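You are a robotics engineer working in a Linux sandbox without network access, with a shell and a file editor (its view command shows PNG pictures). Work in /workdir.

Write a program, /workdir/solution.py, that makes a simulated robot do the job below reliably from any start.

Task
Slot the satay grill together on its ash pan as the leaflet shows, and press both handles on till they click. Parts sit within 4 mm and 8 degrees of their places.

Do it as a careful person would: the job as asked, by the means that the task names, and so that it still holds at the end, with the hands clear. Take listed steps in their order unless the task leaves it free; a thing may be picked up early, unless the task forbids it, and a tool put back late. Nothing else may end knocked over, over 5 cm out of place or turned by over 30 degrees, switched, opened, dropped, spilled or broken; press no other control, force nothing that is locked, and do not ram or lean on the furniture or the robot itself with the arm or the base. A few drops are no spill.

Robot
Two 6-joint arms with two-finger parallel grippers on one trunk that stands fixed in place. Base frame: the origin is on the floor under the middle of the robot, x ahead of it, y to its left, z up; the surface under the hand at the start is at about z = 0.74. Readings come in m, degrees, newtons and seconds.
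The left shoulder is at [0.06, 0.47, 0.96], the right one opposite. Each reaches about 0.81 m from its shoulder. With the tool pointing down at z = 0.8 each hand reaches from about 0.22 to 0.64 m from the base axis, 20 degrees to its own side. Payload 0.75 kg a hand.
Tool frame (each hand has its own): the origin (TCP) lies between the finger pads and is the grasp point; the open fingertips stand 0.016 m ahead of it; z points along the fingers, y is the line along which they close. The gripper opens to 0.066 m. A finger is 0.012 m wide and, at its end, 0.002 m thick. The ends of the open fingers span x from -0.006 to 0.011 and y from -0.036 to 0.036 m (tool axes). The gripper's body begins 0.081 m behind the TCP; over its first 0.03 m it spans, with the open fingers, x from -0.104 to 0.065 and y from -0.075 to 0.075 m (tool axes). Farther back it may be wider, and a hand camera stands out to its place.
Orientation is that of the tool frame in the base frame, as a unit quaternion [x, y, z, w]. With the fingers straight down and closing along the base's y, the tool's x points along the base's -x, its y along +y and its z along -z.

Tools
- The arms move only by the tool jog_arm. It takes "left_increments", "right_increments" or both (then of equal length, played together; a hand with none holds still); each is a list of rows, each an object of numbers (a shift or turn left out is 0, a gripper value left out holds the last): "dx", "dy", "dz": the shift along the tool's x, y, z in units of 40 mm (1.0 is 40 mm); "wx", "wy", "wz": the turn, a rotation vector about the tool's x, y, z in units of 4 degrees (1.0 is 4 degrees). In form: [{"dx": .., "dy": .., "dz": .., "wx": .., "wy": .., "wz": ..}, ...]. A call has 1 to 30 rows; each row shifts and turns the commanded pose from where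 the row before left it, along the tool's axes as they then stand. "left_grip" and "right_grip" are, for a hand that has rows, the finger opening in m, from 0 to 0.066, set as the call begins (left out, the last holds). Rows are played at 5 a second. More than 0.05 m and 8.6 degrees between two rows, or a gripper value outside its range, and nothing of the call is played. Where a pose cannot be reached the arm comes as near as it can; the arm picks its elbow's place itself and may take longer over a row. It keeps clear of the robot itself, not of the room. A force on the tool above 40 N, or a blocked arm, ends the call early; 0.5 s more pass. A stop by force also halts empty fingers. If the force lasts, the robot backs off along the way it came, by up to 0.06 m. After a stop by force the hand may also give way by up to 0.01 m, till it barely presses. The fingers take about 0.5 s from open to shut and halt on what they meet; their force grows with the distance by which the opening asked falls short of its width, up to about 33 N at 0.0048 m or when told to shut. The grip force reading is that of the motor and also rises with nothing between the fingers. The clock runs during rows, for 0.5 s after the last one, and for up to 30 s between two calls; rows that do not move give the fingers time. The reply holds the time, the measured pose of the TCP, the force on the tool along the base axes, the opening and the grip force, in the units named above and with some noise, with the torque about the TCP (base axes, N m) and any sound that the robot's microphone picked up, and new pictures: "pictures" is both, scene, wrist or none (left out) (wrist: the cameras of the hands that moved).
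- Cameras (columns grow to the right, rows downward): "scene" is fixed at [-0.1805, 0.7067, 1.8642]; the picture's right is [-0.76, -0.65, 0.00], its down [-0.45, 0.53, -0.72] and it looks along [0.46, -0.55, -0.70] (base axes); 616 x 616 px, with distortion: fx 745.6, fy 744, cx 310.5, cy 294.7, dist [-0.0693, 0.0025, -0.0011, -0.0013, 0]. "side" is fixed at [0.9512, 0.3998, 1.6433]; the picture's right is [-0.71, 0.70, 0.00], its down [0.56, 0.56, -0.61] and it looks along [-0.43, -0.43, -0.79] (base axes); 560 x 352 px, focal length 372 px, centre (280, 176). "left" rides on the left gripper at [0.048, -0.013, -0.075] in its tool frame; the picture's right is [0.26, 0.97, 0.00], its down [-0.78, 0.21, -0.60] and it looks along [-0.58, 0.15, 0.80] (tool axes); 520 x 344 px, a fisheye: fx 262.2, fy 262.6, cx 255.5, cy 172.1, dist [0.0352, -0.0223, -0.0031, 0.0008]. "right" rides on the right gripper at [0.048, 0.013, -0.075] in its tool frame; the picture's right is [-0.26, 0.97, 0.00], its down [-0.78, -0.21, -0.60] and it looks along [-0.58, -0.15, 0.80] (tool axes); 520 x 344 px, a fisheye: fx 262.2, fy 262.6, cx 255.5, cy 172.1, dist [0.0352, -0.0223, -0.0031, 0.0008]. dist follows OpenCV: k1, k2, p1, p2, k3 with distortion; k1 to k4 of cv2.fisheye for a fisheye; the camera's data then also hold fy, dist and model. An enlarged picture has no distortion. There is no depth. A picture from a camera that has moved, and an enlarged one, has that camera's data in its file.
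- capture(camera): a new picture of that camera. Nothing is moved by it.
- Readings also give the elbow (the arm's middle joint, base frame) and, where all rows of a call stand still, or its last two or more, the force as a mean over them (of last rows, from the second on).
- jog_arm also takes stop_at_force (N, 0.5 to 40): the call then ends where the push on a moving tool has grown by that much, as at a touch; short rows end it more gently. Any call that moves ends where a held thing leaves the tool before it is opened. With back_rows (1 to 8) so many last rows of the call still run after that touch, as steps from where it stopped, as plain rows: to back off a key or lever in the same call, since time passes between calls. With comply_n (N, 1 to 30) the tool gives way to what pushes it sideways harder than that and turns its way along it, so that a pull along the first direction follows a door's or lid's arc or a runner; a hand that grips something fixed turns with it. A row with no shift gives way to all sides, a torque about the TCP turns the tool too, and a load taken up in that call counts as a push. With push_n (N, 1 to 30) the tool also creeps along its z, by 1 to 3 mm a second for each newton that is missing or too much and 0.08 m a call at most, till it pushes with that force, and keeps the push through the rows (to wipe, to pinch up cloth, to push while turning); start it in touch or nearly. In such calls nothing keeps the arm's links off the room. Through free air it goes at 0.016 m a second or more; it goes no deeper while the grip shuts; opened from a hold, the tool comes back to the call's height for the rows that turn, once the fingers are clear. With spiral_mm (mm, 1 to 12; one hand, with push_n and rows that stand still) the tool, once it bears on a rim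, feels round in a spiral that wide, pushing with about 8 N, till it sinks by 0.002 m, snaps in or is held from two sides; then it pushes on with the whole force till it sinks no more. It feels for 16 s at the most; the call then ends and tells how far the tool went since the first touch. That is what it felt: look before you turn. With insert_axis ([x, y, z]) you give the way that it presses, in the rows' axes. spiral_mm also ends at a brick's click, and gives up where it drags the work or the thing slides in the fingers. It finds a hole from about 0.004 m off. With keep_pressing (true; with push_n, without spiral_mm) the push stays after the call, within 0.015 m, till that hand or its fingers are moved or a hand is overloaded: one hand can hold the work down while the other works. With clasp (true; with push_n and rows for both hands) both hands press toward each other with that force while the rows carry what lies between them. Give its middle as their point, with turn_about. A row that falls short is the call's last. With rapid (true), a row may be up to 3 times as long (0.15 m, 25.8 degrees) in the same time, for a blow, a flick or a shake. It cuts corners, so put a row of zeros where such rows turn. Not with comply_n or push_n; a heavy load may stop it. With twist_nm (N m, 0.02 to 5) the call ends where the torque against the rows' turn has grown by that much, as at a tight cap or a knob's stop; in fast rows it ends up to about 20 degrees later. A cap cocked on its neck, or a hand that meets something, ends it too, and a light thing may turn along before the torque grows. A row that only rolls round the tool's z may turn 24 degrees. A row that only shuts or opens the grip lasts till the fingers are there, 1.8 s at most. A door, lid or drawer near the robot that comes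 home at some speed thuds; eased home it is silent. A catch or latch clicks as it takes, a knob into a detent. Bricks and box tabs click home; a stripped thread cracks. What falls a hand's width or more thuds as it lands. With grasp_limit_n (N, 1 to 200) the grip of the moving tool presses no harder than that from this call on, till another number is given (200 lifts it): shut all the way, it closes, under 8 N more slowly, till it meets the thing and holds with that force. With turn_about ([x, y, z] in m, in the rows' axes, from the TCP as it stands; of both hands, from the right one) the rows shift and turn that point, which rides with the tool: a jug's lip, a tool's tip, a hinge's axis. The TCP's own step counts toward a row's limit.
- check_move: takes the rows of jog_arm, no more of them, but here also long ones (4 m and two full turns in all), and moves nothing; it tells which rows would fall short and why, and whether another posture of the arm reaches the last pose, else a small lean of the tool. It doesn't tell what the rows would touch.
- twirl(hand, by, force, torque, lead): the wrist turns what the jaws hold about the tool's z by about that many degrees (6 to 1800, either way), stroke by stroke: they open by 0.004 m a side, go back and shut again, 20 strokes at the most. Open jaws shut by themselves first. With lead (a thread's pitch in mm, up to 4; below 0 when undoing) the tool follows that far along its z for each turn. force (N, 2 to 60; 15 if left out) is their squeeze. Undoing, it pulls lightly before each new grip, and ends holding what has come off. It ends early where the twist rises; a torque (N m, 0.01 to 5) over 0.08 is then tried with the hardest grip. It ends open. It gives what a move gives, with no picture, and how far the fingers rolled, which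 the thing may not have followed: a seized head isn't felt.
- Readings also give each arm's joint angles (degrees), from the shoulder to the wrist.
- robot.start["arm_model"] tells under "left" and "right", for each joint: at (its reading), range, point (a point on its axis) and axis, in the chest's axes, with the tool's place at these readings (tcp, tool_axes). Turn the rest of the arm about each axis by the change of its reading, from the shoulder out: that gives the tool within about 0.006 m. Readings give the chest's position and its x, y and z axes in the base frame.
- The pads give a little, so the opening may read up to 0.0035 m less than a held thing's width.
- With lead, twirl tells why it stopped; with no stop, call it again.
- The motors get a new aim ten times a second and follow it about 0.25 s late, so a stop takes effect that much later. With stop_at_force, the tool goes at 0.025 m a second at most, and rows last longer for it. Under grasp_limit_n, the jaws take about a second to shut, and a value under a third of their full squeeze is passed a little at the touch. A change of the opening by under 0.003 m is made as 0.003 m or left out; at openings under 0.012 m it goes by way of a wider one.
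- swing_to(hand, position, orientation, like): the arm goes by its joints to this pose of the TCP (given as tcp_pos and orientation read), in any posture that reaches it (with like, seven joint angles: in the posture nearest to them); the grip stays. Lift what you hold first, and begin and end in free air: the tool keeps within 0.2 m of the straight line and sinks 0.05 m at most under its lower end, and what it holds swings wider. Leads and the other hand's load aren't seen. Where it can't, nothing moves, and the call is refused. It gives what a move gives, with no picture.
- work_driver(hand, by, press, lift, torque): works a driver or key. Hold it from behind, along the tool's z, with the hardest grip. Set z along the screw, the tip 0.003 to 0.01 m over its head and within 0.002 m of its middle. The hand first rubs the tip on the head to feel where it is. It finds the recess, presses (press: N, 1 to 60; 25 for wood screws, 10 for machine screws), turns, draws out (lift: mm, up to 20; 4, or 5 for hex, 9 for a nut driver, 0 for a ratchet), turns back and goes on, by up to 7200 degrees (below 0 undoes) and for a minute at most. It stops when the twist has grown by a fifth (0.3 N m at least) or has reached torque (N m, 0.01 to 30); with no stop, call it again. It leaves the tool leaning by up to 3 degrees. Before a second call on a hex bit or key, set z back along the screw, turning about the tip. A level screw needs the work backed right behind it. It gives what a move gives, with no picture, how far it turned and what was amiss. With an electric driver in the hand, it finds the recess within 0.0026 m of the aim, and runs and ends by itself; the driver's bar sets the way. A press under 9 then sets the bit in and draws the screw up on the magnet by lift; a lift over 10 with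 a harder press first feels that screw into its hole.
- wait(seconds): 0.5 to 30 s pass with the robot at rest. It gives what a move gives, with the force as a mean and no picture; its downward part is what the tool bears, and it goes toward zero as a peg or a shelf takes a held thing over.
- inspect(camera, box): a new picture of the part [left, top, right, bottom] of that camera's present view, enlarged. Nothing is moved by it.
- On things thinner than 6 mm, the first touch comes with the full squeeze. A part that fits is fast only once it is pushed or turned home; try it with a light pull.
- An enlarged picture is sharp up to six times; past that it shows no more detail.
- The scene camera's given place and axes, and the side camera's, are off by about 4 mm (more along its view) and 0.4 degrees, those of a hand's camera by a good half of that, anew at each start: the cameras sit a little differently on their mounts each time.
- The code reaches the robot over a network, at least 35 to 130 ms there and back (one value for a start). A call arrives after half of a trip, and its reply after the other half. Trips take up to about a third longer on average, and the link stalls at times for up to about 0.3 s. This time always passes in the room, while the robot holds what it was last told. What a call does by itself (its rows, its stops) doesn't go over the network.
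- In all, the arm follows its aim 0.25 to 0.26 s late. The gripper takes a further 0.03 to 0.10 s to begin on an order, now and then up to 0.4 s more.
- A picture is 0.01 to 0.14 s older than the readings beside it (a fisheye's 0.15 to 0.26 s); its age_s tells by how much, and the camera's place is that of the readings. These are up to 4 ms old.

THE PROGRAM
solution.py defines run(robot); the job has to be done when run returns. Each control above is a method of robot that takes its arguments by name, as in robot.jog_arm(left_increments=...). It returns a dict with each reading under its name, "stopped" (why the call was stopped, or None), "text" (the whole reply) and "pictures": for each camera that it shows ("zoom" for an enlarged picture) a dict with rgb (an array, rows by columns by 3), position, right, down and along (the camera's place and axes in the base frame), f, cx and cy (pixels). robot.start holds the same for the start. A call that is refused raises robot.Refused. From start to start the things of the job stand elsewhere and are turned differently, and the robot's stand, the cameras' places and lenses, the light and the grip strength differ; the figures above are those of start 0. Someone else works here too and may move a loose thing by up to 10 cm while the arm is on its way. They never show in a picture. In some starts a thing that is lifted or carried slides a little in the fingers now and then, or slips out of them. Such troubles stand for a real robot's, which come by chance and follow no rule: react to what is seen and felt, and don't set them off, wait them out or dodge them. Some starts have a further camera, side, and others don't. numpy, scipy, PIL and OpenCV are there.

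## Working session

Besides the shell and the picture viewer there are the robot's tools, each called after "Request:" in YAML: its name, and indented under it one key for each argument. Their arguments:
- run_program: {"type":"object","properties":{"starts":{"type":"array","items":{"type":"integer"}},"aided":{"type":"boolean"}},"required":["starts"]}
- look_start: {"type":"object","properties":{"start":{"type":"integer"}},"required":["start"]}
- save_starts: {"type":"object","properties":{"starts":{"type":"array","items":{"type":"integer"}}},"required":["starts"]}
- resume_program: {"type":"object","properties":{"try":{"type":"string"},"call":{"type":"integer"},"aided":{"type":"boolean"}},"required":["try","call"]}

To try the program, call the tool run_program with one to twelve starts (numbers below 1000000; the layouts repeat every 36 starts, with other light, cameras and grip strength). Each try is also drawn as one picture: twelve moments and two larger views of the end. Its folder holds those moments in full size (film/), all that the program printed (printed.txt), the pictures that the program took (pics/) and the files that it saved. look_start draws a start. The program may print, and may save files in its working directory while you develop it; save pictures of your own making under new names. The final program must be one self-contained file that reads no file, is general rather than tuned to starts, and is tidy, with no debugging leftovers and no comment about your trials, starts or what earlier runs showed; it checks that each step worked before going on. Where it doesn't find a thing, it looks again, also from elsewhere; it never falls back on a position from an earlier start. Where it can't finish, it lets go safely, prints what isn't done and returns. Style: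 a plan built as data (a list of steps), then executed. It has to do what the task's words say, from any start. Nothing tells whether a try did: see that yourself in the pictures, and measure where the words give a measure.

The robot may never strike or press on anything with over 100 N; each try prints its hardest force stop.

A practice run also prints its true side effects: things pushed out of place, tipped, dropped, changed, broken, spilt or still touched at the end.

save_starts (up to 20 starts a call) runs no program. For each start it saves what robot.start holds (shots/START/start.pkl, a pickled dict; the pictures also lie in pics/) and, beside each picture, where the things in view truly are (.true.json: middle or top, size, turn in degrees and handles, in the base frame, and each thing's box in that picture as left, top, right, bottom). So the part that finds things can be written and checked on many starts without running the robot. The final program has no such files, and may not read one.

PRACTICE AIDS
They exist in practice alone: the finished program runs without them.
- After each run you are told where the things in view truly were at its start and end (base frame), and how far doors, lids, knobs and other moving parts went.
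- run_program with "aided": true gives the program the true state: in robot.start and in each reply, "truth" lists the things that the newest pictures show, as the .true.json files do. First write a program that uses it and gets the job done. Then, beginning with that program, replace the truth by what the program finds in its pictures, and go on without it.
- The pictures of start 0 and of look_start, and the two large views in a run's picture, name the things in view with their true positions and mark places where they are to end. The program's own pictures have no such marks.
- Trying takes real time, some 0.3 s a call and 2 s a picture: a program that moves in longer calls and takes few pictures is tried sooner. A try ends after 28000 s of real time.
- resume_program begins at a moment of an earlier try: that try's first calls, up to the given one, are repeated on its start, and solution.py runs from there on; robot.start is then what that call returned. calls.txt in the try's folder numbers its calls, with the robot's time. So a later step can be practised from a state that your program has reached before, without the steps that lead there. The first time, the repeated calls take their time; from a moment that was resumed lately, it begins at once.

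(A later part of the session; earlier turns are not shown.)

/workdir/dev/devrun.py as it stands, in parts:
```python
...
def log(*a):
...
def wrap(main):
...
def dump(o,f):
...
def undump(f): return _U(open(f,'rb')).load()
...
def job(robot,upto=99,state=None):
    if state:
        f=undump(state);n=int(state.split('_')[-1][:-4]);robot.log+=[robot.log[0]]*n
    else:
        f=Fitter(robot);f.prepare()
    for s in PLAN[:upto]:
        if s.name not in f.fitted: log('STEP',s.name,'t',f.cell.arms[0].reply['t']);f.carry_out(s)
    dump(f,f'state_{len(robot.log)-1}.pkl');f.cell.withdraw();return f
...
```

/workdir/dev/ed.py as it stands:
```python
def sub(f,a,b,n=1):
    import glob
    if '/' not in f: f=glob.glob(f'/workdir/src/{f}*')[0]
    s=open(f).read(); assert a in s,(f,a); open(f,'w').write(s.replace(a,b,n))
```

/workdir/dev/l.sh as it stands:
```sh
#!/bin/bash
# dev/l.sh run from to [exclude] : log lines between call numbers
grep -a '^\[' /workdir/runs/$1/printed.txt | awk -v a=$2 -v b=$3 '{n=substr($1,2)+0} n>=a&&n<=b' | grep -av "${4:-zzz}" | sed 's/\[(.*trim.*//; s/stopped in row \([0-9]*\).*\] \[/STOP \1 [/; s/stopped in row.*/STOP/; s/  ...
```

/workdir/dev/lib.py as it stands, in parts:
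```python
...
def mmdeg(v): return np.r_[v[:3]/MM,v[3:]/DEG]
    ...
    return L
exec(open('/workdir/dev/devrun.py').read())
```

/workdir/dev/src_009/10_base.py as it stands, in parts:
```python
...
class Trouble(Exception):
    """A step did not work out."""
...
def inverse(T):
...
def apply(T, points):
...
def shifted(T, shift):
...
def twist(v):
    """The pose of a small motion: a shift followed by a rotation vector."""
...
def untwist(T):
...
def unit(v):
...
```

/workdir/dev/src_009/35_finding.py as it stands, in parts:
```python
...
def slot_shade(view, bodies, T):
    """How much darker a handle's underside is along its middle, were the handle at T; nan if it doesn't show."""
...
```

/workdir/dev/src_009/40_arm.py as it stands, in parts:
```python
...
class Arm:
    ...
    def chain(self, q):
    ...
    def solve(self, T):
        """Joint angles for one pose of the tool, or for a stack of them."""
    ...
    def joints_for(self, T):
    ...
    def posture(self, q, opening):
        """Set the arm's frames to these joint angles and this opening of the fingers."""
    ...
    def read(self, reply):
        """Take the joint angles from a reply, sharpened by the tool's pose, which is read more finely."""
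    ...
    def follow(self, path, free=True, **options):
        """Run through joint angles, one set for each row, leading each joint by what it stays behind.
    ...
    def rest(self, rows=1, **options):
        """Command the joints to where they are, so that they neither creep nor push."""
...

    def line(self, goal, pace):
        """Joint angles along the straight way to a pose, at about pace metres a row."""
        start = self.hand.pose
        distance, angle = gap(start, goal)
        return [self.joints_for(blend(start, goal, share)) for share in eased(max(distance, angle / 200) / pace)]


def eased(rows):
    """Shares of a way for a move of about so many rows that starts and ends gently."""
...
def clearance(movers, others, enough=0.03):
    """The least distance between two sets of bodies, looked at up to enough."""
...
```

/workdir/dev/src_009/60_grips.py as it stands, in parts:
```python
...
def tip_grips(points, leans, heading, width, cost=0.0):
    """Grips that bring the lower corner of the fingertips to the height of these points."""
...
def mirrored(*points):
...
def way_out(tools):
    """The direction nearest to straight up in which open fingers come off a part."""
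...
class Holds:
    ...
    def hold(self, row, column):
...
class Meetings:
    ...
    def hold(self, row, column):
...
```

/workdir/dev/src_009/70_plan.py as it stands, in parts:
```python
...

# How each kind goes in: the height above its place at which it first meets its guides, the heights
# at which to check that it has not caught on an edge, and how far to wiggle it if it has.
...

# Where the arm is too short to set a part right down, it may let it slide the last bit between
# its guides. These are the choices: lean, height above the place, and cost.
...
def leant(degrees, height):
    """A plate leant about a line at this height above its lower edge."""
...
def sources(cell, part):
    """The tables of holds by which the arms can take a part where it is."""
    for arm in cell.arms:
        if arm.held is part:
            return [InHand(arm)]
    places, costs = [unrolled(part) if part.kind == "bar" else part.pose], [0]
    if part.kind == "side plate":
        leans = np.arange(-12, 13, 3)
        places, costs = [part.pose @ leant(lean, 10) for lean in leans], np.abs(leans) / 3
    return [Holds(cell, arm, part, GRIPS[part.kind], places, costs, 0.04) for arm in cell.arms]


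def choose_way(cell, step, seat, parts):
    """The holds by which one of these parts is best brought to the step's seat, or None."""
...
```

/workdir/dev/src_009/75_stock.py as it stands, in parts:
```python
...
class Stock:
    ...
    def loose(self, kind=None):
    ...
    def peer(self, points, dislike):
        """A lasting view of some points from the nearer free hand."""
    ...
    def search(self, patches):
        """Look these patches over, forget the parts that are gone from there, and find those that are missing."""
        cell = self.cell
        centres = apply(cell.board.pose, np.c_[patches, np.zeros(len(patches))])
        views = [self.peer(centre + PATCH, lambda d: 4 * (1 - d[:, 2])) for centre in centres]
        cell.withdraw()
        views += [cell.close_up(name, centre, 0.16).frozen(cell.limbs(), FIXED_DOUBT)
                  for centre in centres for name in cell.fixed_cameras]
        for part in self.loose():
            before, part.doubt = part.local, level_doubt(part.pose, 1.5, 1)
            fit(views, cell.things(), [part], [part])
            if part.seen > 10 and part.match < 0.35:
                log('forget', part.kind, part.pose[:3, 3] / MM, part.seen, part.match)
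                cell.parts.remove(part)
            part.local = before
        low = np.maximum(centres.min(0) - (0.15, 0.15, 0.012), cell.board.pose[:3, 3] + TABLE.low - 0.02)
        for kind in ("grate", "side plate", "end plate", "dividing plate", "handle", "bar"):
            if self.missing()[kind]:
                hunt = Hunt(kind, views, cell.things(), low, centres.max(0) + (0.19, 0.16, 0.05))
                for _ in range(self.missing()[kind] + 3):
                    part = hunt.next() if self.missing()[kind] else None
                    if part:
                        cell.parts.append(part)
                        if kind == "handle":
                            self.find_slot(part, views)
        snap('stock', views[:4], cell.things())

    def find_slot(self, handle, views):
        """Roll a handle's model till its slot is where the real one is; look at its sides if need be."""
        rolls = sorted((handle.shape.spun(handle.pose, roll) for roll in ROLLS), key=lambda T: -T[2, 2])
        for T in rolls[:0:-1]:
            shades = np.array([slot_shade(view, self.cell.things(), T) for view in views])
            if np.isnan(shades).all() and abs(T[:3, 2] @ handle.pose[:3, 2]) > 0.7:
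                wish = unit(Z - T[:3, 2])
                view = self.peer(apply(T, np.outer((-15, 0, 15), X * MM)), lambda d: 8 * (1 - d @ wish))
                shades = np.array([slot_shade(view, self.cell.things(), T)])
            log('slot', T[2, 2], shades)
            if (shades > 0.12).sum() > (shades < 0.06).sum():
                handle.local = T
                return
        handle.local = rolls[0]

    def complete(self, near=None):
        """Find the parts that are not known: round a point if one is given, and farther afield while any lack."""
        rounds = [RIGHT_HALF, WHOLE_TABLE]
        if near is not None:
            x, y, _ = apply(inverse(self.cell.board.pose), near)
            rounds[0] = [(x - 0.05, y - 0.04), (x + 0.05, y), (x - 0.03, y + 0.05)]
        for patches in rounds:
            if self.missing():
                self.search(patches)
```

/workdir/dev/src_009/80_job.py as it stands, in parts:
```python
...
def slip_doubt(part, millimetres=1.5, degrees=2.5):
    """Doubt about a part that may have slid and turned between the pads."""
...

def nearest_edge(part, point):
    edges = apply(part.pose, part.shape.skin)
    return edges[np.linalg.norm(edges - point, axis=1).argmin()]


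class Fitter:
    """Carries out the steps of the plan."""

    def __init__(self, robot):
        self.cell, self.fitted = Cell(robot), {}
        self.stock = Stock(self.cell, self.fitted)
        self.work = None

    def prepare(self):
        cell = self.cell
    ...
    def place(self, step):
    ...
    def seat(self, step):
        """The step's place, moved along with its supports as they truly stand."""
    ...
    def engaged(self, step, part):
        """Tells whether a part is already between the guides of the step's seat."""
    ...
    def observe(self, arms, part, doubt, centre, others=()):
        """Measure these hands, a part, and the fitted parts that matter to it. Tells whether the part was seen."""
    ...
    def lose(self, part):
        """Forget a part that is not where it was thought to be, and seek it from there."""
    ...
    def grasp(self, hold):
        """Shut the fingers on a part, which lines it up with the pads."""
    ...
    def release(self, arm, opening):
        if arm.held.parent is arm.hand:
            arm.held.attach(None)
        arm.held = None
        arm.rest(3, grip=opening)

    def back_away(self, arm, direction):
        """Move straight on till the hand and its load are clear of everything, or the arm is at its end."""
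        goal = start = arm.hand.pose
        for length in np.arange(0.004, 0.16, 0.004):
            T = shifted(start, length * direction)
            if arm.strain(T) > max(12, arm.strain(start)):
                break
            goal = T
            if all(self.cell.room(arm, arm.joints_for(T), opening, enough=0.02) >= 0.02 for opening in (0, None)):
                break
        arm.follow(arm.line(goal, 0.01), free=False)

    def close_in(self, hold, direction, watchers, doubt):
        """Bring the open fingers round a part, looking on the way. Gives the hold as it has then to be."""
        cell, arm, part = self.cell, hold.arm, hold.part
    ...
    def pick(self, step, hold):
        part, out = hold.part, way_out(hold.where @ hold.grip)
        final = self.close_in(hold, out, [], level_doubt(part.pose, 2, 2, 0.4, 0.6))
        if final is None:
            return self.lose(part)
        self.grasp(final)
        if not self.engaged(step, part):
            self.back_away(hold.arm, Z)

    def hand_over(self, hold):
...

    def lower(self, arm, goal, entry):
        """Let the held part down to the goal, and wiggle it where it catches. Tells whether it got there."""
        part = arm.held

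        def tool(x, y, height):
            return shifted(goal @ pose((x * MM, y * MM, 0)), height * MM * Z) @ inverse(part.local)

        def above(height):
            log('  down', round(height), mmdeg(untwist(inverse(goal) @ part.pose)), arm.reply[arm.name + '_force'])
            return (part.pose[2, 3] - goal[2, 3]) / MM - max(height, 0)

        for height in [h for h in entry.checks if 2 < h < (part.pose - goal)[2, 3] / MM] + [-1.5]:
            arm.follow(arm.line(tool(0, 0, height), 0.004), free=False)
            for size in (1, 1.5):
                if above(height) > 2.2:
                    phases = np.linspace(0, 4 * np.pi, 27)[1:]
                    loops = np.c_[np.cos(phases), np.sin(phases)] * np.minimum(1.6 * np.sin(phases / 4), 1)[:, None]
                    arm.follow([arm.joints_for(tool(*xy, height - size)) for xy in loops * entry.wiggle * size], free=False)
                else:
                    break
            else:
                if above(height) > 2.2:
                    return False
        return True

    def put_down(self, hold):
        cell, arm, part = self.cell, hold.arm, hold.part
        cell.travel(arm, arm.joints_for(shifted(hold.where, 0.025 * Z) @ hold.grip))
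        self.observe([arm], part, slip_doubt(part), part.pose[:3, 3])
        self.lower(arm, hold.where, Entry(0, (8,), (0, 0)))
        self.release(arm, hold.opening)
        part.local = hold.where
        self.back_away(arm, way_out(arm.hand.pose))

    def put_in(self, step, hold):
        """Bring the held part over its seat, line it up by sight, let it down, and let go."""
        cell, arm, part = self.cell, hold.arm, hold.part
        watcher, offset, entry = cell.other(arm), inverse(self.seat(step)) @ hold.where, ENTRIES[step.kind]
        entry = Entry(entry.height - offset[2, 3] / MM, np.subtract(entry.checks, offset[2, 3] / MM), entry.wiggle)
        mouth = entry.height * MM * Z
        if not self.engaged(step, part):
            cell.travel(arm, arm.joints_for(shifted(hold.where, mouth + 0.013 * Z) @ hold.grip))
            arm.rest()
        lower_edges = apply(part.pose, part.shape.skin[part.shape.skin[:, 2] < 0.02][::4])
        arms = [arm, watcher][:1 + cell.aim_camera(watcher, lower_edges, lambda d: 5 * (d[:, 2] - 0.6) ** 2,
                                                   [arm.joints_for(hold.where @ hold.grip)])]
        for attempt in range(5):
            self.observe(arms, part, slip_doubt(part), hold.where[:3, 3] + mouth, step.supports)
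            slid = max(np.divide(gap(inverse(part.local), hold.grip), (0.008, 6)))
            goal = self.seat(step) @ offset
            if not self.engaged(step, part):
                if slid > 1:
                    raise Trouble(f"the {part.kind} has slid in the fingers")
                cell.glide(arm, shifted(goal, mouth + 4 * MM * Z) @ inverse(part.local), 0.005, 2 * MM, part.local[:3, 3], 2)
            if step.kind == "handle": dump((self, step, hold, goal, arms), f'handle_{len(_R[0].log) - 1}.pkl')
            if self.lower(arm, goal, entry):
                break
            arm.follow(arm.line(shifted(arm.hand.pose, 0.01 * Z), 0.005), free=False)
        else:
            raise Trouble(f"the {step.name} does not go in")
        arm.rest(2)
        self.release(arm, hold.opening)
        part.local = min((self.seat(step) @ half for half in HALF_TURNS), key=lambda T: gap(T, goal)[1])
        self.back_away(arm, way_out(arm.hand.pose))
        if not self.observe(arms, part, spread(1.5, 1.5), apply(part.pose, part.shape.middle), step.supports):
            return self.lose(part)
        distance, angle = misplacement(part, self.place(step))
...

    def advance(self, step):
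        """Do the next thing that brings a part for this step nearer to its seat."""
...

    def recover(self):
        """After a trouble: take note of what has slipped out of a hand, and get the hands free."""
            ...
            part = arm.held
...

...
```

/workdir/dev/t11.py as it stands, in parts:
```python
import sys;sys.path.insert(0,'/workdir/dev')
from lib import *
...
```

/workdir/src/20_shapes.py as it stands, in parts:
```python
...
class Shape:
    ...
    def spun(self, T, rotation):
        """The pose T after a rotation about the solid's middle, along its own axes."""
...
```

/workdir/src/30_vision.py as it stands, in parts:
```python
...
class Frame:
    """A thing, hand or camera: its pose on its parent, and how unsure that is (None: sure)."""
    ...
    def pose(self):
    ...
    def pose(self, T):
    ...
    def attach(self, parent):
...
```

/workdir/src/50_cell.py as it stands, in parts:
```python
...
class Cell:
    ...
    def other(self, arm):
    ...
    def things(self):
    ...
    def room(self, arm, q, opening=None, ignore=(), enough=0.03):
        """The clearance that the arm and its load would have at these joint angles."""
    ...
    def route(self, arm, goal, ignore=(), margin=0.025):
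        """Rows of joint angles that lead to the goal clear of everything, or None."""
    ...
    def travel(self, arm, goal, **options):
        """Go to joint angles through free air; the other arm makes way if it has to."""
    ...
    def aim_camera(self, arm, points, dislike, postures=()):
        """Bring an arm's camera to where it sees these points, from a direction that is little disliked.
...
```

```bash
cd /workdir; cat > /tmp/p2.py <<'E'
import sys;sys.path.insert(0,'/workdir/dev')
from ed import sub
import re
def cut(f,a,b,new):
    import glob
    f=glob.glob(f'/workdir/src/{f}*')[0];s=open(f).read();i=s.index(a);j=s.index(b,i) if b else len(s);open(f,'w').write(s[:i]+new+s[j:])
open('/workdir/dev/ed.py','a').write('''def cut(f,a,b,new):
    import glob
    f=glob.glob(f'/workdir/src/{f}*')[0];s=open(f).read();i=s.index(a);j=s.index(b,i) if b else len(s);open(f,'w').write(s[:i]+new+s[j:])
''')
cut('70','# How each kind goes in','# Where the arm is too short','''# How each kind goes in, by heights above its place: where it first meets its guides, where to check
# that it has not caught on an edge, how far to wiggle it if it has, where to look at it again, and
# how far it swerves towards the pan's middle, so as to pass one guide after the other.
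Entry = namedtuple("Entry", "height checks wiggle looks swerve", defaults=((), ((0, 0),)))
ENTRIES = {"end plate": Entry(14, (4,), (0, 2.2)),
           "dividing plate": Entry(14, (4,), (0, 2.2)),
           "side plate": Entry(60, (53, 40, 28, 14), (1.5, 1.5)),
           "grate": Entry(84, (78, 69, 66, 55, 34, 16), (2.2, 2.2), (55,), ((36, 0), (50, -2), (66, -2), (69, 4))),
           "bar": Entry(5, (), (0, 2)),
           "handle": Entry(HANDLE_SLOT, (HANDLE_SLOT - 4,), (1, 2.5))}
ONTO_THE_BOARD = Entry(0, (8,), (0, 0))

''')
sub('70','''        leans = np.arange(-12, 13, 3)
        places, costs = [part.pose @ leant(lean, 10) for lean in leans], np.abs(leans) / 3
''','''        leans = np.arange(-6, 7, 1.5)
        upright = part.pose @ leant(-np.arctan2(part.pose[2, 1], part.pose[2, 2]) / DEG, 10)
        places, costs = [upright @ leant(lean, 10) for lean in leans], np.abs(leans / 3.5) ** 3
''')
sub('40','''    def line(self, goal, pace):
        """Joint angles along the straight way to a pose, at about pace metres a row."""
        start = self.hand.pose
''','''    def line(self, goal, pace, start=None):
        """Joint angles along the straight way to a pose, at about pace metres a row."""
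        start = self.hand.pose if start is None else start
''')
sub('75','''                        cell.parts.append(part)
''','''                        part.attach(cell.board)
                        cell.parts.append(part)
''')
cut('75','    def find_slot','    def complete','''    def find_slot(self, handle, views):
        """Roll a handle's model till its slot is where the real one is; look at its sides if need be."""
        cell, odds = self.cell, []
        for T in sorted((handle.shape.spun(handle.pose, roll) for roll in ROLLS), key=lambda T: T[2, 2]):
            shades = np.array([slot_shade(view, cell.things(), T) for view in views])
            fitting = abs(T[:3, 2] @ handle.pose[:3, 2]) > 0.7
            if np.isnan(shades).all() and fitting and T[2, 2] < 0.7:
                wish = unit(Z - T[:3, 2])
                view = self.peer(apply(T, np.outer((-15, 0, 15), X * MM)), lambda d: 8 * (1 - d @ wish))
                shades = np.array([slot_shade(view, cell.things(), T)])
            log('slot', T[2, 2], fitting, shades)
            odds.append((2 * np.sign((shades > 0.12).sum() - (shades < 0.06).sum()) + fitting + 0.5 * T[2, 2], T))
            if odds[-1][0] > 2:
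                break
        handle.pose = max(odds, key=lambda entry: entry[0])[1]

''')
open('/workdir/src/78_descent.py','w').write('''# ----------------------------------------------------------------------- letting down

class Descent:
    """Lets the part in a hand down between its guides. Heights are in millimetres above the goal."""

    def __init__(self, arm, goal, entry, inward=0 * Y):
        self.arm, self.part, self.goal, self.entry, self.inward = arm, arm.held, goal, entry, inward
        self.bias = np.zeros(6)

    def height(self):
        return (self.part.pose - self.goal)[2, 3] / MM

    def station(self, height):
        return shifted(self.goal, (height * Z + np.interp(height, *zip(*self.entry.swerve)) * self.inward) * MM)

    def tool(self, height, x=0, y=0):
        return self.station(height) @ twist(self.bias + np.r_[x, y, 0, 0, 0, 0] * MM) @ inverse(self.part.local)

    def line_up(self):
        """Bring the part right over its guides. Each try comes from above, so that no joint sticks."""
        arm, height = self.arm, self.entry.height + 4
        for attempt in range(5):
            above = self.tool(height + 7)
            path = arm.line(above, 0.007) + arm.line(self.tool(height), 0.004, above)
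            arm.follow(path, free=attempt == 0)
            miss = untwist(inverse(self.station(height)) @ self.part.pose)
            log('  line', mmdeg(miss))
            if np.hypot(miss[0], abs(miss[1]) + abs(miss[5]) * self.part.shape.high[0]) < 1.5 * MM and abs(miss[2]) < 2 * MM:
                return
            self.bias -= 0.7 * miss * (attempt > 0)

    def caught(self, height):
        log('  down', round(height), mmdeg(untwist(inverse(self.goal) @ self.part.pose)), self.arm.reply[self.arm.name + '_force'])
        return self.height() > max(height, 0) + 2.2

    def wiggle(self, height, size):
        phases = np.linspace(0, 4 * np.pi, 27)[1:]
        loops = np.c_[np.cos(phases), np.sin(phases)] * np.minimum(1.6 * np.sin(phases / 4), 1)[:, None]
        self.arm.follow([self.arm.joints_for(self.tool(height - size, *xy)) for xy in loops * self.entry.wiggle * size], free=False)

    def lower(self, floor):
        """Go down to a height, and wiggle the part where it catches. Tells whether it got there."""
        for height in [h for h in self.entry.checks if floor + 2 < h < self.height()] + [floor]:
            if self.arm.follow(self.arm.line(self.tool(height), 0.004), free=False):
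                return False
            sizes = [1.5, 1]
            while self.caught(height):
                if not sizes:
                    return False
                self.wiggle(height, sizes.pop())
        return True


''')
cut('80','def nearest_edge','class Fitter','')
cut('80','    def lower(self','    def put_down','')
sub('80','''        self.lower(arm, hold.where, Entry(0, (8,), (0, 0)))
        self.release(arm, hold.opening)
        part.local = hold.where
''','''        Descent(arm, hold.where, ONTO_THE_BOARD).lower(-1.5)
        self.release(arm, hold.opening)
        part.pose = hold.where
''')
sub('80','arm.held.attach(None)','arm.held.attach(self.cell.board)')
sub('80','''        self.work = None

    def prepare''','''        self.work, self.origin = None, None

    def prepare''')
sub('80','''        self.grasp(final)
        if not self.engaged(step, part):
            self.back_away(hold.arm, Z)
''','''        self.origin = part.pose
        self.grasp(final)
        if not self.engaged(step, part) and not self.back_away(arm, Z):
            arm.follow(arm.line(final.where @ hold.grip, 0.005), free=False)
            self.release(arm, hold.opening)
            part.pose = self.origin
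            raise Trouble(f"the {part.kind} does not come loose")
''')
sub('80','''        part, out = hold.part, way_out(hold.where @ hold.grip)
''','''        arm, part, out = hold.arm, hold.part, way_out(hold.where @ hold.grip)
''')
sub('80','''        """Move straight on till the hand and its load are clear of everything, or the arm is at its end."""''',
'''        """Move straight on till the hand and its load are clear or the arm is at its end. Tells whether it could."""''')
sub('80','''        arm.follow(arm.line(goal, 0.01), free=False)

''','''        arm.follow(arm.line(goal, 0.01), free=False)
        return gap(arm.hand.pose, goal)[0] < 0.01

''')
cut('80','    def put_in','        arm.rest(2)\n','''    def put_in(self, step, hold):
        """Bring the held part over its seat, line it up by sight, let it down, and let go."""
        cell, arm, part = self.cell, hold.arm, hold.part
        watcher, offset, entry = cell.other(arm), inverse(self.seat(step)) @ hold.where, ENTRIES[step.kind]
        lift, inward = offset[2, 3] * Z, -np.sign(step.place[1]) * cell.pan.pose[:3, 1]
        descent = Descent(arm, shifted(hold.where, -lift), entry, inward)
        if not self.engaged(step, part):
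            cell.travel(arm, arm.joints_for(descent.tool(entry.height + 14)))
            arm.rest()
        lower_edges = apply(part.pose, part.shape.skin[part.shape.skin[:, 2] < 0.02][::4])
        arms = [arm, watcher][:1 + cell.aim_camera(watcher, lower_edges, lambda d: 5 * (d[:, 2] - 0.6) ** 2,
                                                   [arm.joints_for(hold.where @ hold.grip)])]
        for _ in range(5):
            seen = self.observe(arms, part, slip_doubt(part), descent.station(entry.height)[:3, 3], step.supports)
            goal = descent.goal = shifted(self.seat(step) @ offset, -lift)
            if not seen or not self.engaged(step, part):
                if not seen or max(np.divide(gap(inverse(part.local), hold.grip), (0.008, 6))) > 1:
                    raise Trouble(f"the {part.kind} has slid in the fingers")
                descent.line_up()
            if step.kind == "handle": dump((self, step, hold, descent, arms), f'handle_{len(_R[0].log) - 1}.pkl')
            looks = [h for h in entry.looks if lift[2] / MM < h < descent.height() - 5]
            if not descent.lower(max(looks, default=lift[2] / MM - 1.5)):
                arm.follow(arm.line(shifted(arm.hand.pose, 0.01 * Z), 0.005), free=False)
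            elif not looks:
                break
        else:
            raise Trouble(f"the {step.name} does not go in")
''')
sub('80','part.local = min((self.seat(step)','part.pose = min((self.seat(step)')
cut('80','    def recover','','''    def recover(self, step):
        """After a trouble: get the hands free, and take note of what has slipped out of them."""
        for arm in self.cell.arms:
            part = arm.held
            if part and arm.opening < 0.4 * arm.held_width:
                self.release(arm, 0.02)
                self.back_away(arm, Z)
                below = [T for T in (self.origin, self.seat(step)) if np.linalg.norm((T - part.pose)[:2, 3]) < 0.03]
                if below:
                    part.pose = below[0]
                else:
                    self.lose(part)
            elif self.cell.room(arm, arm.joints) < 0.01:
                self.back_away(arm, Z)

    def carry_out(self, step):
        troubles, troubled = 0, False
        for _ in range(24):
            dump(self, f'state_{len(_R[0].log) - 1}.pkl')
            try:
                if troubled:
                    self.recover(step)
                troubled = False
                self.advance(step)
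            except Trouble as trouble:
                log('TROUBLE', trouble)
                troubles, troubled = troubles + 1, True
                if troubles > 5:
                    raise
            if step.name in self.fitted:
                return
        raise Trouble(f"the {step.name} does not come to sit")
''')
sub('/workdir/dev/devrun.py','''robot.log+=[robot.log[0]]*n
''','''robot.log+=[robot.log[0]]*n;patch(f)
''')
open('/workdir/dev/devrun.py','a').write('''def patch(f):
    c=f.cell
    if not hasattr(c,'furniture'): c.furniture=[Frame(pose(),c.board,s,traced=False) for s in (TABLE,WALL,KEEP_OUT)];f.origin=None
''')
E
python3 /tmp/p2.py; grep -n '"grate": \[tip' -A1 src/60_grips.py
```

```text
49:    "grate": [tip_grips(mirrored((0, 29), (0, 34), (8, 34)), range(-45, 46, 3), 0, 4),
50-              tip_grips([(0, 29), (0, 34)], range(-45, 46, 3), 90, 28, 1.0)],
```

```bash
cd /workdir; python3 - <<'E'
import sys;sys.path.insert(0,'/workdir/dev')
from ed import sub
sub('60','''[tip_grips(mirrored((0, 29), (0, 34), (8, 34)), range(-45, 46, 3), 0, 4),
              tip_grips([(0, 29), (0, 34)], range(-45, 46, 3), 90, 28, 1.0)],''','''[tip_grips(mirrored(point), range(-45, 46, 3), 0, 4, cost)
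              for point, cost in (((0, 29), 0), ((0, 34), 1.5), ((8, 34), 4))]
    + [tip_grips([(0, z)], range(-45, 46, 3), 90, 28, cost) for z, cost in ((29, 1), (34, 2))],''')
E
cat > solution.py <<'E'
import sys;sys.path.insert(0,'/workdir/dev')
import lib
from lib import *
_l=Descent.lower
def lower(s,f):
    if s.part.kind=='handle': raise KeyError('stop at handle')
    return _l(s,f)
Descent.lower=lower
run=wrap(lambda robot: job(robot,14,'/workdir/runs/009_start0/state_356.pkl'))
E
timeout 500 python3 dev/t9.py 3 2>&1 | cut -c1-200 | head -16
```

```text
START 3 [ 0.56 -0.03]
right end plate
[0 0s] way hand_to_hand 4.2 l#0 c0.4 lean30 at(9,93) w3/31 s564 n4 | r#194 c0.5 lean40 at(-31,64) w3/25 s561 n1 | r#0 c0.7 lean40 at(-31,64) w3/31 s494 n8
left end plate
[0 0s] way directly 0.8 l#0 c0.4 lean30 at(-9,93) w3/31 s434 n2 | l#0 c0.4 lean30 at(-9,93) w3/31 s568 n6
dividing plate
[0 0s] way hand_to_hand 4.9 l#0 c0.4 lean20 at(-31,52) w3/31 s396 n2 | r#69 c0.3 lean50 at(31,52) w3/25 s548 n1 | r#1 c1.7 lean50 at(31,52) w3/31 s556 n2
far side plate
[0 0s] way hand_to_hand 30.1 l#4 c0.5 lean30 at(18,57) w3/31 s560 n12 | r#181 c0.6 lean50 at(-27,56) w3/25 s547 n1 | r#8 c26.4 lean51 at(-27,56) w3/31 s592 n20
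near side plate
[0 1s] way hand_to_hand 22.1 l#0 c16.5 lean31 at(36,55) w3/31 s594 n2 | r#237 c0.7 lean40 at(-27,56) w3/25 s470 n1 | r#0 c2.4 lean40 at(-27,56) w3/31 s549 n19
right grate
[0 1s] way directly 10.0 r#0 c1.5 lean33 at(-0,51) w28/56 s527 n1 | r#7 c8.5 lean33 at(-0,51) w28/42 s563 n340
left grate
[0 2s] way by_the_board 18.5 r#0 c0.8 lean21 at(-0,47) w28/56 s557 n5 | r#7 c0.8 lean21 at(-0,47) w28/56 s545 n10 | l#7 c2.1 lean45 at(-0,50) w28/56 s549 n23 | l#9 c12.2 lean45 at(-0,50) w28/49 s575 n
middle bar
```

Request:
resume_program:
  try: "009_start0"
  call: 356
  aided: true

```text
start 0: the program ran to its end; ended at 845 s after 153 calls; force stops 0; side effects: none; picture: runs/010_start0/film.png
truly, at the start (base frame, m): end plate middle [0.44, 0.18, 0.802], turned -90.0 degrees; end plate middle [0.44, 0.32, 0.802], turned -90.0 degrees; dividing plate middle [0.44, 0.25, 0.781], turned -90.0 degrees; side plate middle [0.622, 0.265, 0.784], turned -90.0 degrees; side plate middle [0.562, 0.265, 0.784], turned -90.0 degrees; charcoal grate middle [0.598, -0.24, 0.773], turned -90.0 degrees; charcoal grate middle [0.684, -0.38, 0.769], turned -121.0 degrees; grill bar middle [0.444, -0.193, 0.754], turned -90.0 degrees; grill bar middle [0.444, -0.231, 0.754], turned -90.0 degrees; grill bar middle [0.339, -0.202, 0.746], turned -5.0 degrees; grill bar middle [0.444, -0.307, 0.754], turned -90.0 degrees; grill bar middle [0.444, -0.345, 0.754], turned -90.0 degrees; wooden handle middle [0.479, -0.429, 0.762], turned 98.0 degrees; wooden handle middle [0.361, -0.412, 0.762], turned -125.0 degrees; ash pan middle [0.525, -0.025, 0.76], turned -90.0 degrees; grill kitting board middle [0.51, -0.025, 0.753], turned -90.0 degrees
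truly, at the end (base frame, m): end plate middle [0.526, -0.125, 0.808], turned 90.0 degrees; end plate middle [0.526, 0.075, 0.808], turned 90.0 degrees; dividing plate middle [0.525, -0.025, 0.787], turned 90.0 degrees; side plate middle [0.478, -0.025, 0.806], turned -90.0 degrees; side plate middle [0.573, -0.025, 0.806], turned -90.0 degrees; charcoal grate middle [0.526, -0.074, 0.779], turned -90.0 degrees; charcoal grate middle [0.525, 0.026, 0.779], turned -90.0 degrees; grill bar middle [0.444, -0.193, 0.754], turned -90.0 degrees; grill bar middle [0.526, 0.047, 0.839], turned 90.0 degrees; grill bar middle [0.342, -0.202, 0.744], turned -6.0 degrees; grill bar middle [0.526, -0.025, 0.839], turned 90.0 degrees; grill bar middle [0.527, 0.011, 0.839], turned 90.0 degrees; wooden handle middle [0.479, -0.429, 0.762], turned 98.0 degrees; wooden handle middle [0.361, -0.412, 0.762], turned -125.0 degrees; ash pan middle [0.526, -0.025, 0.76], turned -90.0 degrees; grill kitting board middle [0.51, -0.025, 0.753], turned -90.0 degrees
```

```bash
cd /workdir; dev/l.sh 010_start0 356 520 'travel\|aim\|glide' 130; tail -n 3030 runs/010_start0/printed.txt | grep -a . | tail -8
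```

```text
[356] STEP left grate t 567.1
[356] way directly 7.9 r#0 c2.8 lean45 at(12,50) w4/32 s560 n1 | r#1 c5.2 lean45 at(12,50) w4/25 s575 n11
[363] see grate 79 0.84 [ 0.3 0.22 0.19 0.09 -0. -0.03] 
[367] grasp right grate 3.5999999999999996 [ 0.7 -0.4 -0.26 -0.03 -0.1 -0.02]
[368] way directly 4.5 r#1 c4.5 lean45 at(11,50) w4/25 s576 n1
[376] see grate 98 0.87 [ 2.42 0. -6.82 0.04 -3.17 -0.17] 
[377] line [ 1.87 -1.01 -7.13 -0.53 -0.59 -0.09]
[378] line [-0.69 -0.11 0.64 0.07 -0.2 0.27]
[379] down 78 [ 3.14 0.41 79.88 0.14 -0.05 0.42] [2.3, 2.1, 2.7]
[380] down 69 [ 3.42 0.84 71.66 0.25 -0.08 0.25] [2.4, 1.5, 1.0]
[381] down 69 [ 1.31 -0.05 68.96 -0.11 0.26 0.32] [-19.5, -12.3, -1.3]
[382] down 66 [-1.38 1.43 67.21 -0.07 0.21 0.08] [-18.9, -14.6, -0.7]
[383] down 55 [-1.73 1.14 57.72 0.22 0.32 0.14] [2.6, 1.0, 1.4]
[384] down 55 [-2.1 0.23 54.78 -0.16 -0.21 0.29] [-5.9, -4.6, 0.2]
[389] see grate 58 0.79 [ 0.28 -0.09 -0.07 -0.02 -0.28 -0. ] 
[390] down 34 [ 0.11 -0.1 34.62 -0.21 -0.34 -0.02] [3.5, 4.1, 0.9]
[391] down 16 [-0.29 0.69 18.11 -0.11 -0.16 -0.11] [2.8, 1.8, 1.7]
[392] down -2 [ 0.05 -0.29 -0.43 -0.07 -0.1 0.01] [-8.1, -4.5, 1.9]
[400] see grate 39 0.71 [-0.96 -0.74 -0.5 0.17 -0.03 0.51] 
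[400] PLACED left grate 1.1 mm 0.4 deg [-0.79 50.54 5.5 ]
[400] STEP middle bar t 622.8
[400] way directly 1.2 r#0 c0.7 lean24 at(-35,19) w8/36 s523 n1 | r#0 c0.4 lean24 at(-35,19) w8/36 s567 n3
[405] see bar 36 0.97 [ 0.03 0.24 -0.19 0.14 0.12 0.04] 
[409] grasp right bar 7.0 [-0.36 -0.15 0.86 0.03 -0.08 0.15]
[410] way directly 0.3 r#0 c0.3 lean24 at(-35,20) w8/36 s566 n1
[420] see bar 44 0.81 [-0.32 0.01 0.34 0.07 -0.28 -0.04] 
[421] line [-0.8 0.05 0.44 0.13 0.31 -0.02]
[422] down -2 [ 0.69 0.96 0.78 0.14 0.16 -0.09] [-2.3, -2.4, 3.7]
[430] see bar 49 0.72 [ 0.24 0.3 -0.51 0.23 0.06 -0.1 ] 
[430] PLACED middle bar 0.6 mm 0.3 deg [ 0.03 0.32 84.49]
[430] STEP inner left bar t 700.0
[430] way directly 2.9 r#0 c1.5 lean32 at(-37,19) w8/36 s539 n1 | r#0 c1.4 lean32 at(-37,19) w8/36 s579 n1
[436] see bar 37 0.97 [ 0.11 -0.12 0.05 0.24 0.02 0.02] 
[440] grasp right bar 7.0 [ 1.13 -0.46 -0.24 -0.01 0.07 0.13]
[441] way directly 1.2 r#0 c1.2 lean32 at(-38,18) w8/36 s578 n1
[450] see bar 31 0.73 [-0.22 -0.11 0.36 -0.22 0.16 0.34] 
[451] line [-0.48 -0.88 -2.45 -0.31 0.54 -0.08]
[452] line [-1.21 -0.24 -1.43 -0.34 0.14 -0.2 ]
[453] down -2 [ 0.78 -0.11 -0.6 -0.25 0.01 -0.17] [0.5, 1.8, 5.7]
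[461] see bar 42 0.72 [ 1.24 0.2 -0.54 0.13 -0.07 -0.58] 
[461] PLACED inner left bar 1.3 mm 0.6 deg [ 1.21 35.87 84.46]
[461] STEP outer left bar t 742.9
[461] way hand_to_hand 3.8 r#0 c0.4 lean16 at(-33,19) w8/36 s375 n8 | l#49 c0.1 lean48 at(40,17) w8/30 s493 n1 | l#1 c0.8 lean48 a
[466] see bar 37 0.96 [-0.07 -0.35 -0.6 -0.13 0.01 0.01] 
[470] grasp right bar 7.0 [-1.28 0.06 0.77 0.19 -0.12 -0.18]
[471] way hand_to_hand 3.4 l#0 c0.2 lean48 at(40,17) w8/30 s493 n1 | l#1 c0.8 lean48 at(40,17) w8/36 s508 n17
[481] see bar 41 0.85 [-0.21 0.01 -1.56 -0.27 2.56 0.05] 
[485] grasp left bar 7.0 [ 0.28 -0.75 -0.69 0.13 0.24 -0.04]
[487] way directly 0.7 l#1 c0.7 lean48 at(40,16) w8/36 s509 n1
[497] see bar 46 0.84 [ 0.11 -0.09 -1.81 0.94 -3.28 -0.06] 
[498] line [ 1.78 -0.26 -3.19 -0.09 -0.16 0.24]
[499] line [0.64 0.19 0.82 0.25 0.1 0.14]
[500] down -2 [0.43 0.67 0.26 0.49 0.1 0.16] [-1.5, 0.9, 4.5]
[508] see bar 51 0.8 [ 0.4 0.31 -0.52 2.12 0.04 0.25] 
[508] PLACED outer left bar 0.7 mm 2.1 deg [-0.03 71.41 84.48]
[508] STEP inner right bar t 836.7
[508] way directly 0.5 r#0 c0.2 lean16 at(-19,19) w8/36 s412 n6 | r#0 c0.3 lean16 at(-19,19) w8/36 s568 n9
[509] TROUBLE the right arm finds no free way
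[509] way directly 0.5 r#0 c0.2 lean16 at(-19,19) w8/36 s412 n6 | r#0 c0.3 lean16 at(-19,19) w8/36 s568 n9
[509] TROUBLE the right arm finds no free way
[509] way directly 0.5 r#0 c0.2 lean16 at(-19,19) w8/36 s412 n6 | r#0 c0.3 lean16 at(-19,19) w8/36 s568 n9
[509] TROUBLE the right arm finds no free way
[509] way directly 0.5 r#0 c0.2 lean16 at(-19,19) w8/36 s412 n6 | r#0 c0.3 lean16 at(-19,19) w8/36 s568 n9
[509] TROUBLE the right arm finds no free way
[509] way directly 0.5 r#0 c0.2 lean16 at(-19,19) w8/36 s412 n6 | r#0 c0.3 lean16 at(-19,19) w8/36 s568 n9
[509] TROUBLE the right arm finds no free way
[509] way directly 0.5 r#0 c0.2 lean16 at(-19,19) w8/36 s412 n6 | r#0 c0.3 lean16 at(-19,19) w8/36 s568 n9
[509] TROUBLE the right arm finds no free way
  File "/workdir/src/80_job.py", line 134, in pick
    final = self.close_in(hold, out, [], level_doubt(part.pose, 2, 2, 0.4, 0.6))
  File "/workdir/src/80_job.py", line 121, in close_in
    cell.travel(arm, arm.joints_for(shifted(hold.where @ hold.grip, 0.045 * direction)), grip=opening)
    ~~~~~~~~~~~^^^^^^^^^^^^^^^^^^^^^^^^^^^^^^^^^^^^^^^^^^^^^^^^^^^^^^^^^^^^^^^^^^^^^^^^^^^^^^^^^^^^^^^
  File "/workdir/src/50_cell.py", line 207, in travel
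    raise Trouble(f"the {arm.name} arm finds no free way")
lib.Trouble: the right arm finds no free way
```

```bash
cd /workdir; cat > /tmp/d1.py <<'E'
import sys;sys.path.insert(0,'/workdir/dev')
from lib import *
f=undump('runs/010_start0/state_509.pkl');c=f.cell;s=STEPS['inner right bar']
t=time.time();h=choose_way(c,s,f.seat(s),f.stock.loose('bar'))[0];print(time.time()-t);a=h.arm
T=h.where@h.grip;q=a.joints_for(shifted(T,0.045*way_out(T)));print(a.joints,q,c.room(a,a.joints),c.room(a,q),c.room(a,q,h.opening),a.opening)
E
python3 /tmp/d1.py
```

```text
[0 1s] way directly 0.5 r#0 c0.2 lean16 at(-19,19) w8/36 s412 n6 | r#0 c0.3 lean16 at(-19,19) w8/36 s568 n9
0.5017669200897217
[ 19.98  53.03  48.79  65.02  66.76 149.69] [  43.62   26.5   104.7   -20.07   36.77 -122.2 ] 0.03 0.02812151343727126 0.03 0.066
```

```bash
cd /workdir; cat >> /tmp/d1.py <<'E'
print(c.other(a).joints)
o=c.other(a)
def who(q):
    a.posture(q,a.opening);m=a.gripper+a.links;B=c.things()+o.gripper+o.links
    r=min((clearance([x],[y]),i,j) for i,x in enumerate(m) for j,y in enumerate(B));a.posture(a.joints,a.opening);return round(r[0]/MM),r[1:]
up=np.array([0,-1,0,0,.3,0])
print([who(a.joints+up*k) for k in range(0,29,4)])
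print([who(q+up*k) for k in range(0,29,4)])
print([who(a.joints+up*28+(q-a.joints)*k) for k in np.linspace(0,1,12)])
t=time.time();print(c.route(a,q) is None,time.time()-t)
E
python3 /tmp/d1.py
```

```text
[0 1s] way directly 0.5 r#0 c0.2 lean16 at(-19,19) w8/36 s412 n6 | r#0 c0.3 lean16 at(-19,19) w8/36 s568 n9
0.5092709064483643
[ 19.98  53.03  48.79  65.02  66.76 149.69] [  43.62   26.5   104.7   -20.07   36.77 -122.2 ] 0.03 0.02812151343727126 0.03 0.066
[ 15.28 -10.13 100.08  -0.1   84.88 -91.96]
[(30, (0, 0)), (30, (0, 0)), (30, (0, 0)), (30, (0, 0)), (30, (0, 0)), (30, (0, 0)), (30, (0, 0)), (30, (0, 0))]
[(28, (1, 6)), (24, (1, 6)), (29, (1, 6)), (30, (0, 0)), (30, (0, 0)), (30, (0, 0)), (30, (0, 0)), (30, (0, 0))]
[(30, (0, 0)), (30, (0, 0)), (30, (0, 0)), (30, (0, 0)), (30, (0, 0)), (30, (0, 0)), (30, (0, 0)), (30, (0, 0)), (30, (0, 0)), (30, (0, 0)), (30, (0, 0)), (30, (0, 0))]
True 2.4888498783111572
```

```bash
cd /workdir; python3 - <<'E'
import sys;sys.path.insert(0,'/workdir/dev')
from ed import sub,cut
sub('10','import copy\n','import copy\nimport functools\n')
cut('50','    def route(','    def travel(','''    def route(self, arm, goal):
        """Rows of joint angles that lead to the goal clear of everything, or None."""
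        ends = [(arm.chain(q)[-1], self.room(arm, q)) for q in (arm.joints, goal)]
        if ends[1][1] < 0:
            return None

        def clear(q, margin):
            T = arm.chain(q)[-1]
            needed = min([margin] + [room - MM + 0.1 * max(gap(T, end)[0] - 0.03, 0) for end, room in ends])
            return self.room(arm, q, enough=margin + MM) >= needed

        @functools.cache
        def leg(a, b, margin):
            a, b = np.array(a), np.array(b)
            marks = [arm.chain(a + (b - a) * share)[-1] for share in np.linspace(0, 1, 7)]
            rows = 6 * max(max(np.divide(gap(A, B), (0.042, 7.5))) for A, B in zip(marks, marks[1:]))
            path = [a + (b - a) * share for share in eased(rows)] if rows > 1e-6 else []
            return path if all(clear(q, margin) and clear((q + last) / 2, margin) for q, last in zip(path, [a] + path)) else None

        def lifts(q):
            """These joint angles, and others that raise the hand more and more, by the shoulder or straight up."""
            swung = [q + np.array([0, -1, 0, 0, 0.3, 0]) * angle for angle in (7, 15, 28)]
            risen = [arm.solve(shifted(arm.chain(q)[-1], height * Z)) for height in (0.05, 0.11, 0.18)]
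            return [tuple(q)] + [tuple(np.clip(r, *JOINT_RANGE.T)) for pair in zip(swung, risen) for r in pair]

        outs, ins = lifts(arm.joints), lifts(goal)
        pairs = sorted(itertools.product(range(len(outs)), repeat=2), key=sum)
        for margin, via, (i, j) in itertools.product((0.025, 0.012), ([], [(*RESTING[:5], goal[5])]), pairs):
            stations = [outs[0], outs[i], *via, ins[j], ins[0]]
            legs = [(a, b, margin) for a, b in zip(stations, stations[1:])]
            if all(leg(*part) is not None for part in legs[-1:] + legs):
                return [q for part in legs for q in leg(*part)] or [goal]
        return None

''')
E
python3 /tmp/d1.py | tail -1; sed -i 's#009_start0/state_356#010_start0/state_509#' solution.py; head -3 runs/010_start0/calls.txt | cut -c1-150; tail -2 runs/010_start0/calls.txt | cut -c1-150
```

```text
False 0.36128878593444824
1 3.1 s jog_arm
2 4.9 s jog_arm
3 5.0 s capture
508 837.1 s inspect
509 845.1 s jog_arm
```

Request:
resume_program:
  try: "010_start0"
  call: 509
  aided: true

```text
start 0: the program ran to its end; ended at 987 s after 83 calls; force stops 0; side effects: satay handle0 is still touched; satay handle0 does not stay where it was left; picture: runs/011_start0/film.png
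truly, at the start (base frame, m): end plate middle [0.44, 0.18, 0.802], turned -90.0 degrees; end plate middle [0.44, 0.32, 0.802], turned -90.0 degrees; dividing plate middle [0.44, 0.25, 0.781], turned -90.0 degrees; side plate middle [0.622, 0.265, 0.784], turned -90.0 degrees; side plate middle [0.562, 0.265, 0.784], turned -90.0 degrees; charcoal grate middle [0.598, -0.24, 0.773], turned -90.0 degrees; charcoal grate middle [0.684, -0.38, 0.769], turned -121.0 degrees; grill bar middle [0.444, -0.193, 0.754], turned -90.0 degrees; grill bar middle [0.444, -0.231, 0.754], turned -90.0 degrees; grill bar middle [0.339, -0.202, 0.746], turned -5.0 degrees; grill bar middle [0.444, -0.307, 0.754], turned -90.0 degrees; grill bar middle [0.444, -0.345, 0.754], turned -90.0 degrees; wooden handle middle [0.479, -0.429, 0.762], turned 98.0 degrees; wooden handle middle [0.361, -0.412, 0.762], turned -125.0 degrees; ash pan middle [0.525, -0.025, 0.76], turned -90.0 degrees; grill kitting board middle [0.51, -0.025, 0.753], turned -90.0 degrees
truly, at the end (base frame, m): end plate middle [0.526, -0.123, 0.808], turned 90.0 degrees; end plate middle [0.526, 0.077, 0.808], turned 90.0 degrees; dividing plate middle [0.526, -0.023, 0.787], turned 90.0 degrees; side plate middle [0.479, -0.023, 0.806], turned -90.0 degrees; side plate middle [0.573, -0.023, 0.806], turned -90.0 degrees; charcoal grate middle [0.526, -0.074, 0.779], turned -90.0 degrees; charcoal grate middle [0.525, 0.035, 0.808], turned -90.0 degrees; grill bar middle [0.526, -0.06, 0.839], turned -90.0 degrees; grill bar middle [0.525, 0.047, 0.841], turned 90.0 degrees; grill bar middle [0.526, -0.096, 0.839], turned 86.0 degrees; grill bar middle [0.526, -0.023, 0.839], turned 90.0 degrees; grill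 bar middle [0.526, 0.013, 0.839], turned 90.0 degrees; wooden handle middle [0.526, -0.12, 0.878], turned -90.0 degrees; wooden handle middle [0.361, -0.412, 0.762], turned -125.0 degrees; ash pan middle [0.526, -0.025, 0.76], turned -90.0 degrees; grill kitting board middle [0.51, -0.025, 0.753], turned -90.0 degrees
```

```bash
cd /workdir; dev/l.sh 011_start0 509 620 'travel\|aim\|glide' 130; ls runs/011_start0 | grep 'handle\|state' | tr '\n' ' '
```

```text
[509] STEP inner right bar t 845.1
[509] way directly 0.5 r#0 c0.2 lean16 at(-19,19) w8/36 s412 n6 | r#0 c0.3 lean16 at(-19,19) w8/36 s568 n9
[515] see bar 39 0.94 [-0.65 -0.84 -0.75 -0.03 -0.1 0.09] 
[519] grasp right bar 7.0 [-0.5 -0.48 0.64 0.5 -0.17 -0.87]
[520] way directly 0.3 r#0 c0.3 lean16 at(-18,20) w8/36 s569 n1
[528] see bar 45 0.72 [ 0.03 0.26 -1.03 0.44 1.82 -0.06] 
[529] line [ 0.79 0.1 0.22 -0.23 -0.03 -0.04]
[530] down -2 [ 0.45 0.21 0.5 -0.15 -0.03 -0.07] [-3.1, -3.7, 4.9]
[538] see bar 52 0.71 [-0. -0.53 -0.41 0.26 0.02 -0.2 ] 
[538] PLACED inner right bar 0.6 mm 0.3 deg [ 0.17 -35.6 84.59]
[538] STEP outer right bar t 878.6
[538] way directly 4.6 r#0 c4.3 lean8 at(30,19) w8/13 s340 n121 | r#1 c0.3 lean8 at(30,19) w8/36 s555 n149
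[544] see bar 37 0.77 [ 0.79 2.84 -0.49 -0.18 0.15 1.2 ] 
[548] grasp right bar 7.0 [ 0.25 1.03 0.62 -0.38 0.43 -0.43]
[549] way directly 0.2 r#1 c0.2 lean8 at(31,19) w8/36 s556 n1
[558] see bar 43 0.73 [-0.36 0.02 0.56 0.03 0.3 -0.09] 
[559] line [ 0.36 0.78 -1.54 0.15 0.03 -0.12]
[560] down -2 [-0.16 0.2 -0.5 0.06 0.06 -0.14] [-2.5, -2.0, 5.1]
[568] see bar 47 0.74 [-0.58 0.27 -0.36 0.27 0.02 -0.11] 
[568] PLACED outer right bar 1.4 mm 0.3 deg [ 0.62 -70.81 84.63]
[568] STEP right handle t 934.1
[568] way directly 0.4 r#0 c0.2 lean6 at(-2,23) w22/50 s441 n4 | r#0 c0.2 lean6 at(-2,23) w22/50 s566 n5
[574] see handle 46 0.94 [ 0.24 0.22 0.06 -0.06 -0.12 0. ] 
[578] grasp right handle 21.1 [-0.46 -0.15 0.21 0. -0.1 -0.01]
[579] way directly 0.2 r#0 c0.2 lean6 at(-1,23) w22/50 s565 n1
[587] see handle 53 0.92 [ 0.13 0.38 -2.81 0.4 0.1 0.25] 
[588] line [-0.01 -0.68 -2.27 -0.02 0.29 -0.25]
[589] line [-0.35 -0.57 -4.29 -0.13 0.25 -0.05]
[590] line [-0.92 -1.31 -0.48 -0.35 0.03 0.06]
[591] line [-0.04 0.22 2.17 0.19 0. 0.21]
[592] line [ 0.52 0.52 1.71 -0.11 -0.15 -0.05]
handle_592.pkl o0574_handle.jpg o0587_handle.jpg state_509.pkl state_520.pkl state_538.pkl state_549.pkl state_568.pkl state_579.pkl 
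```

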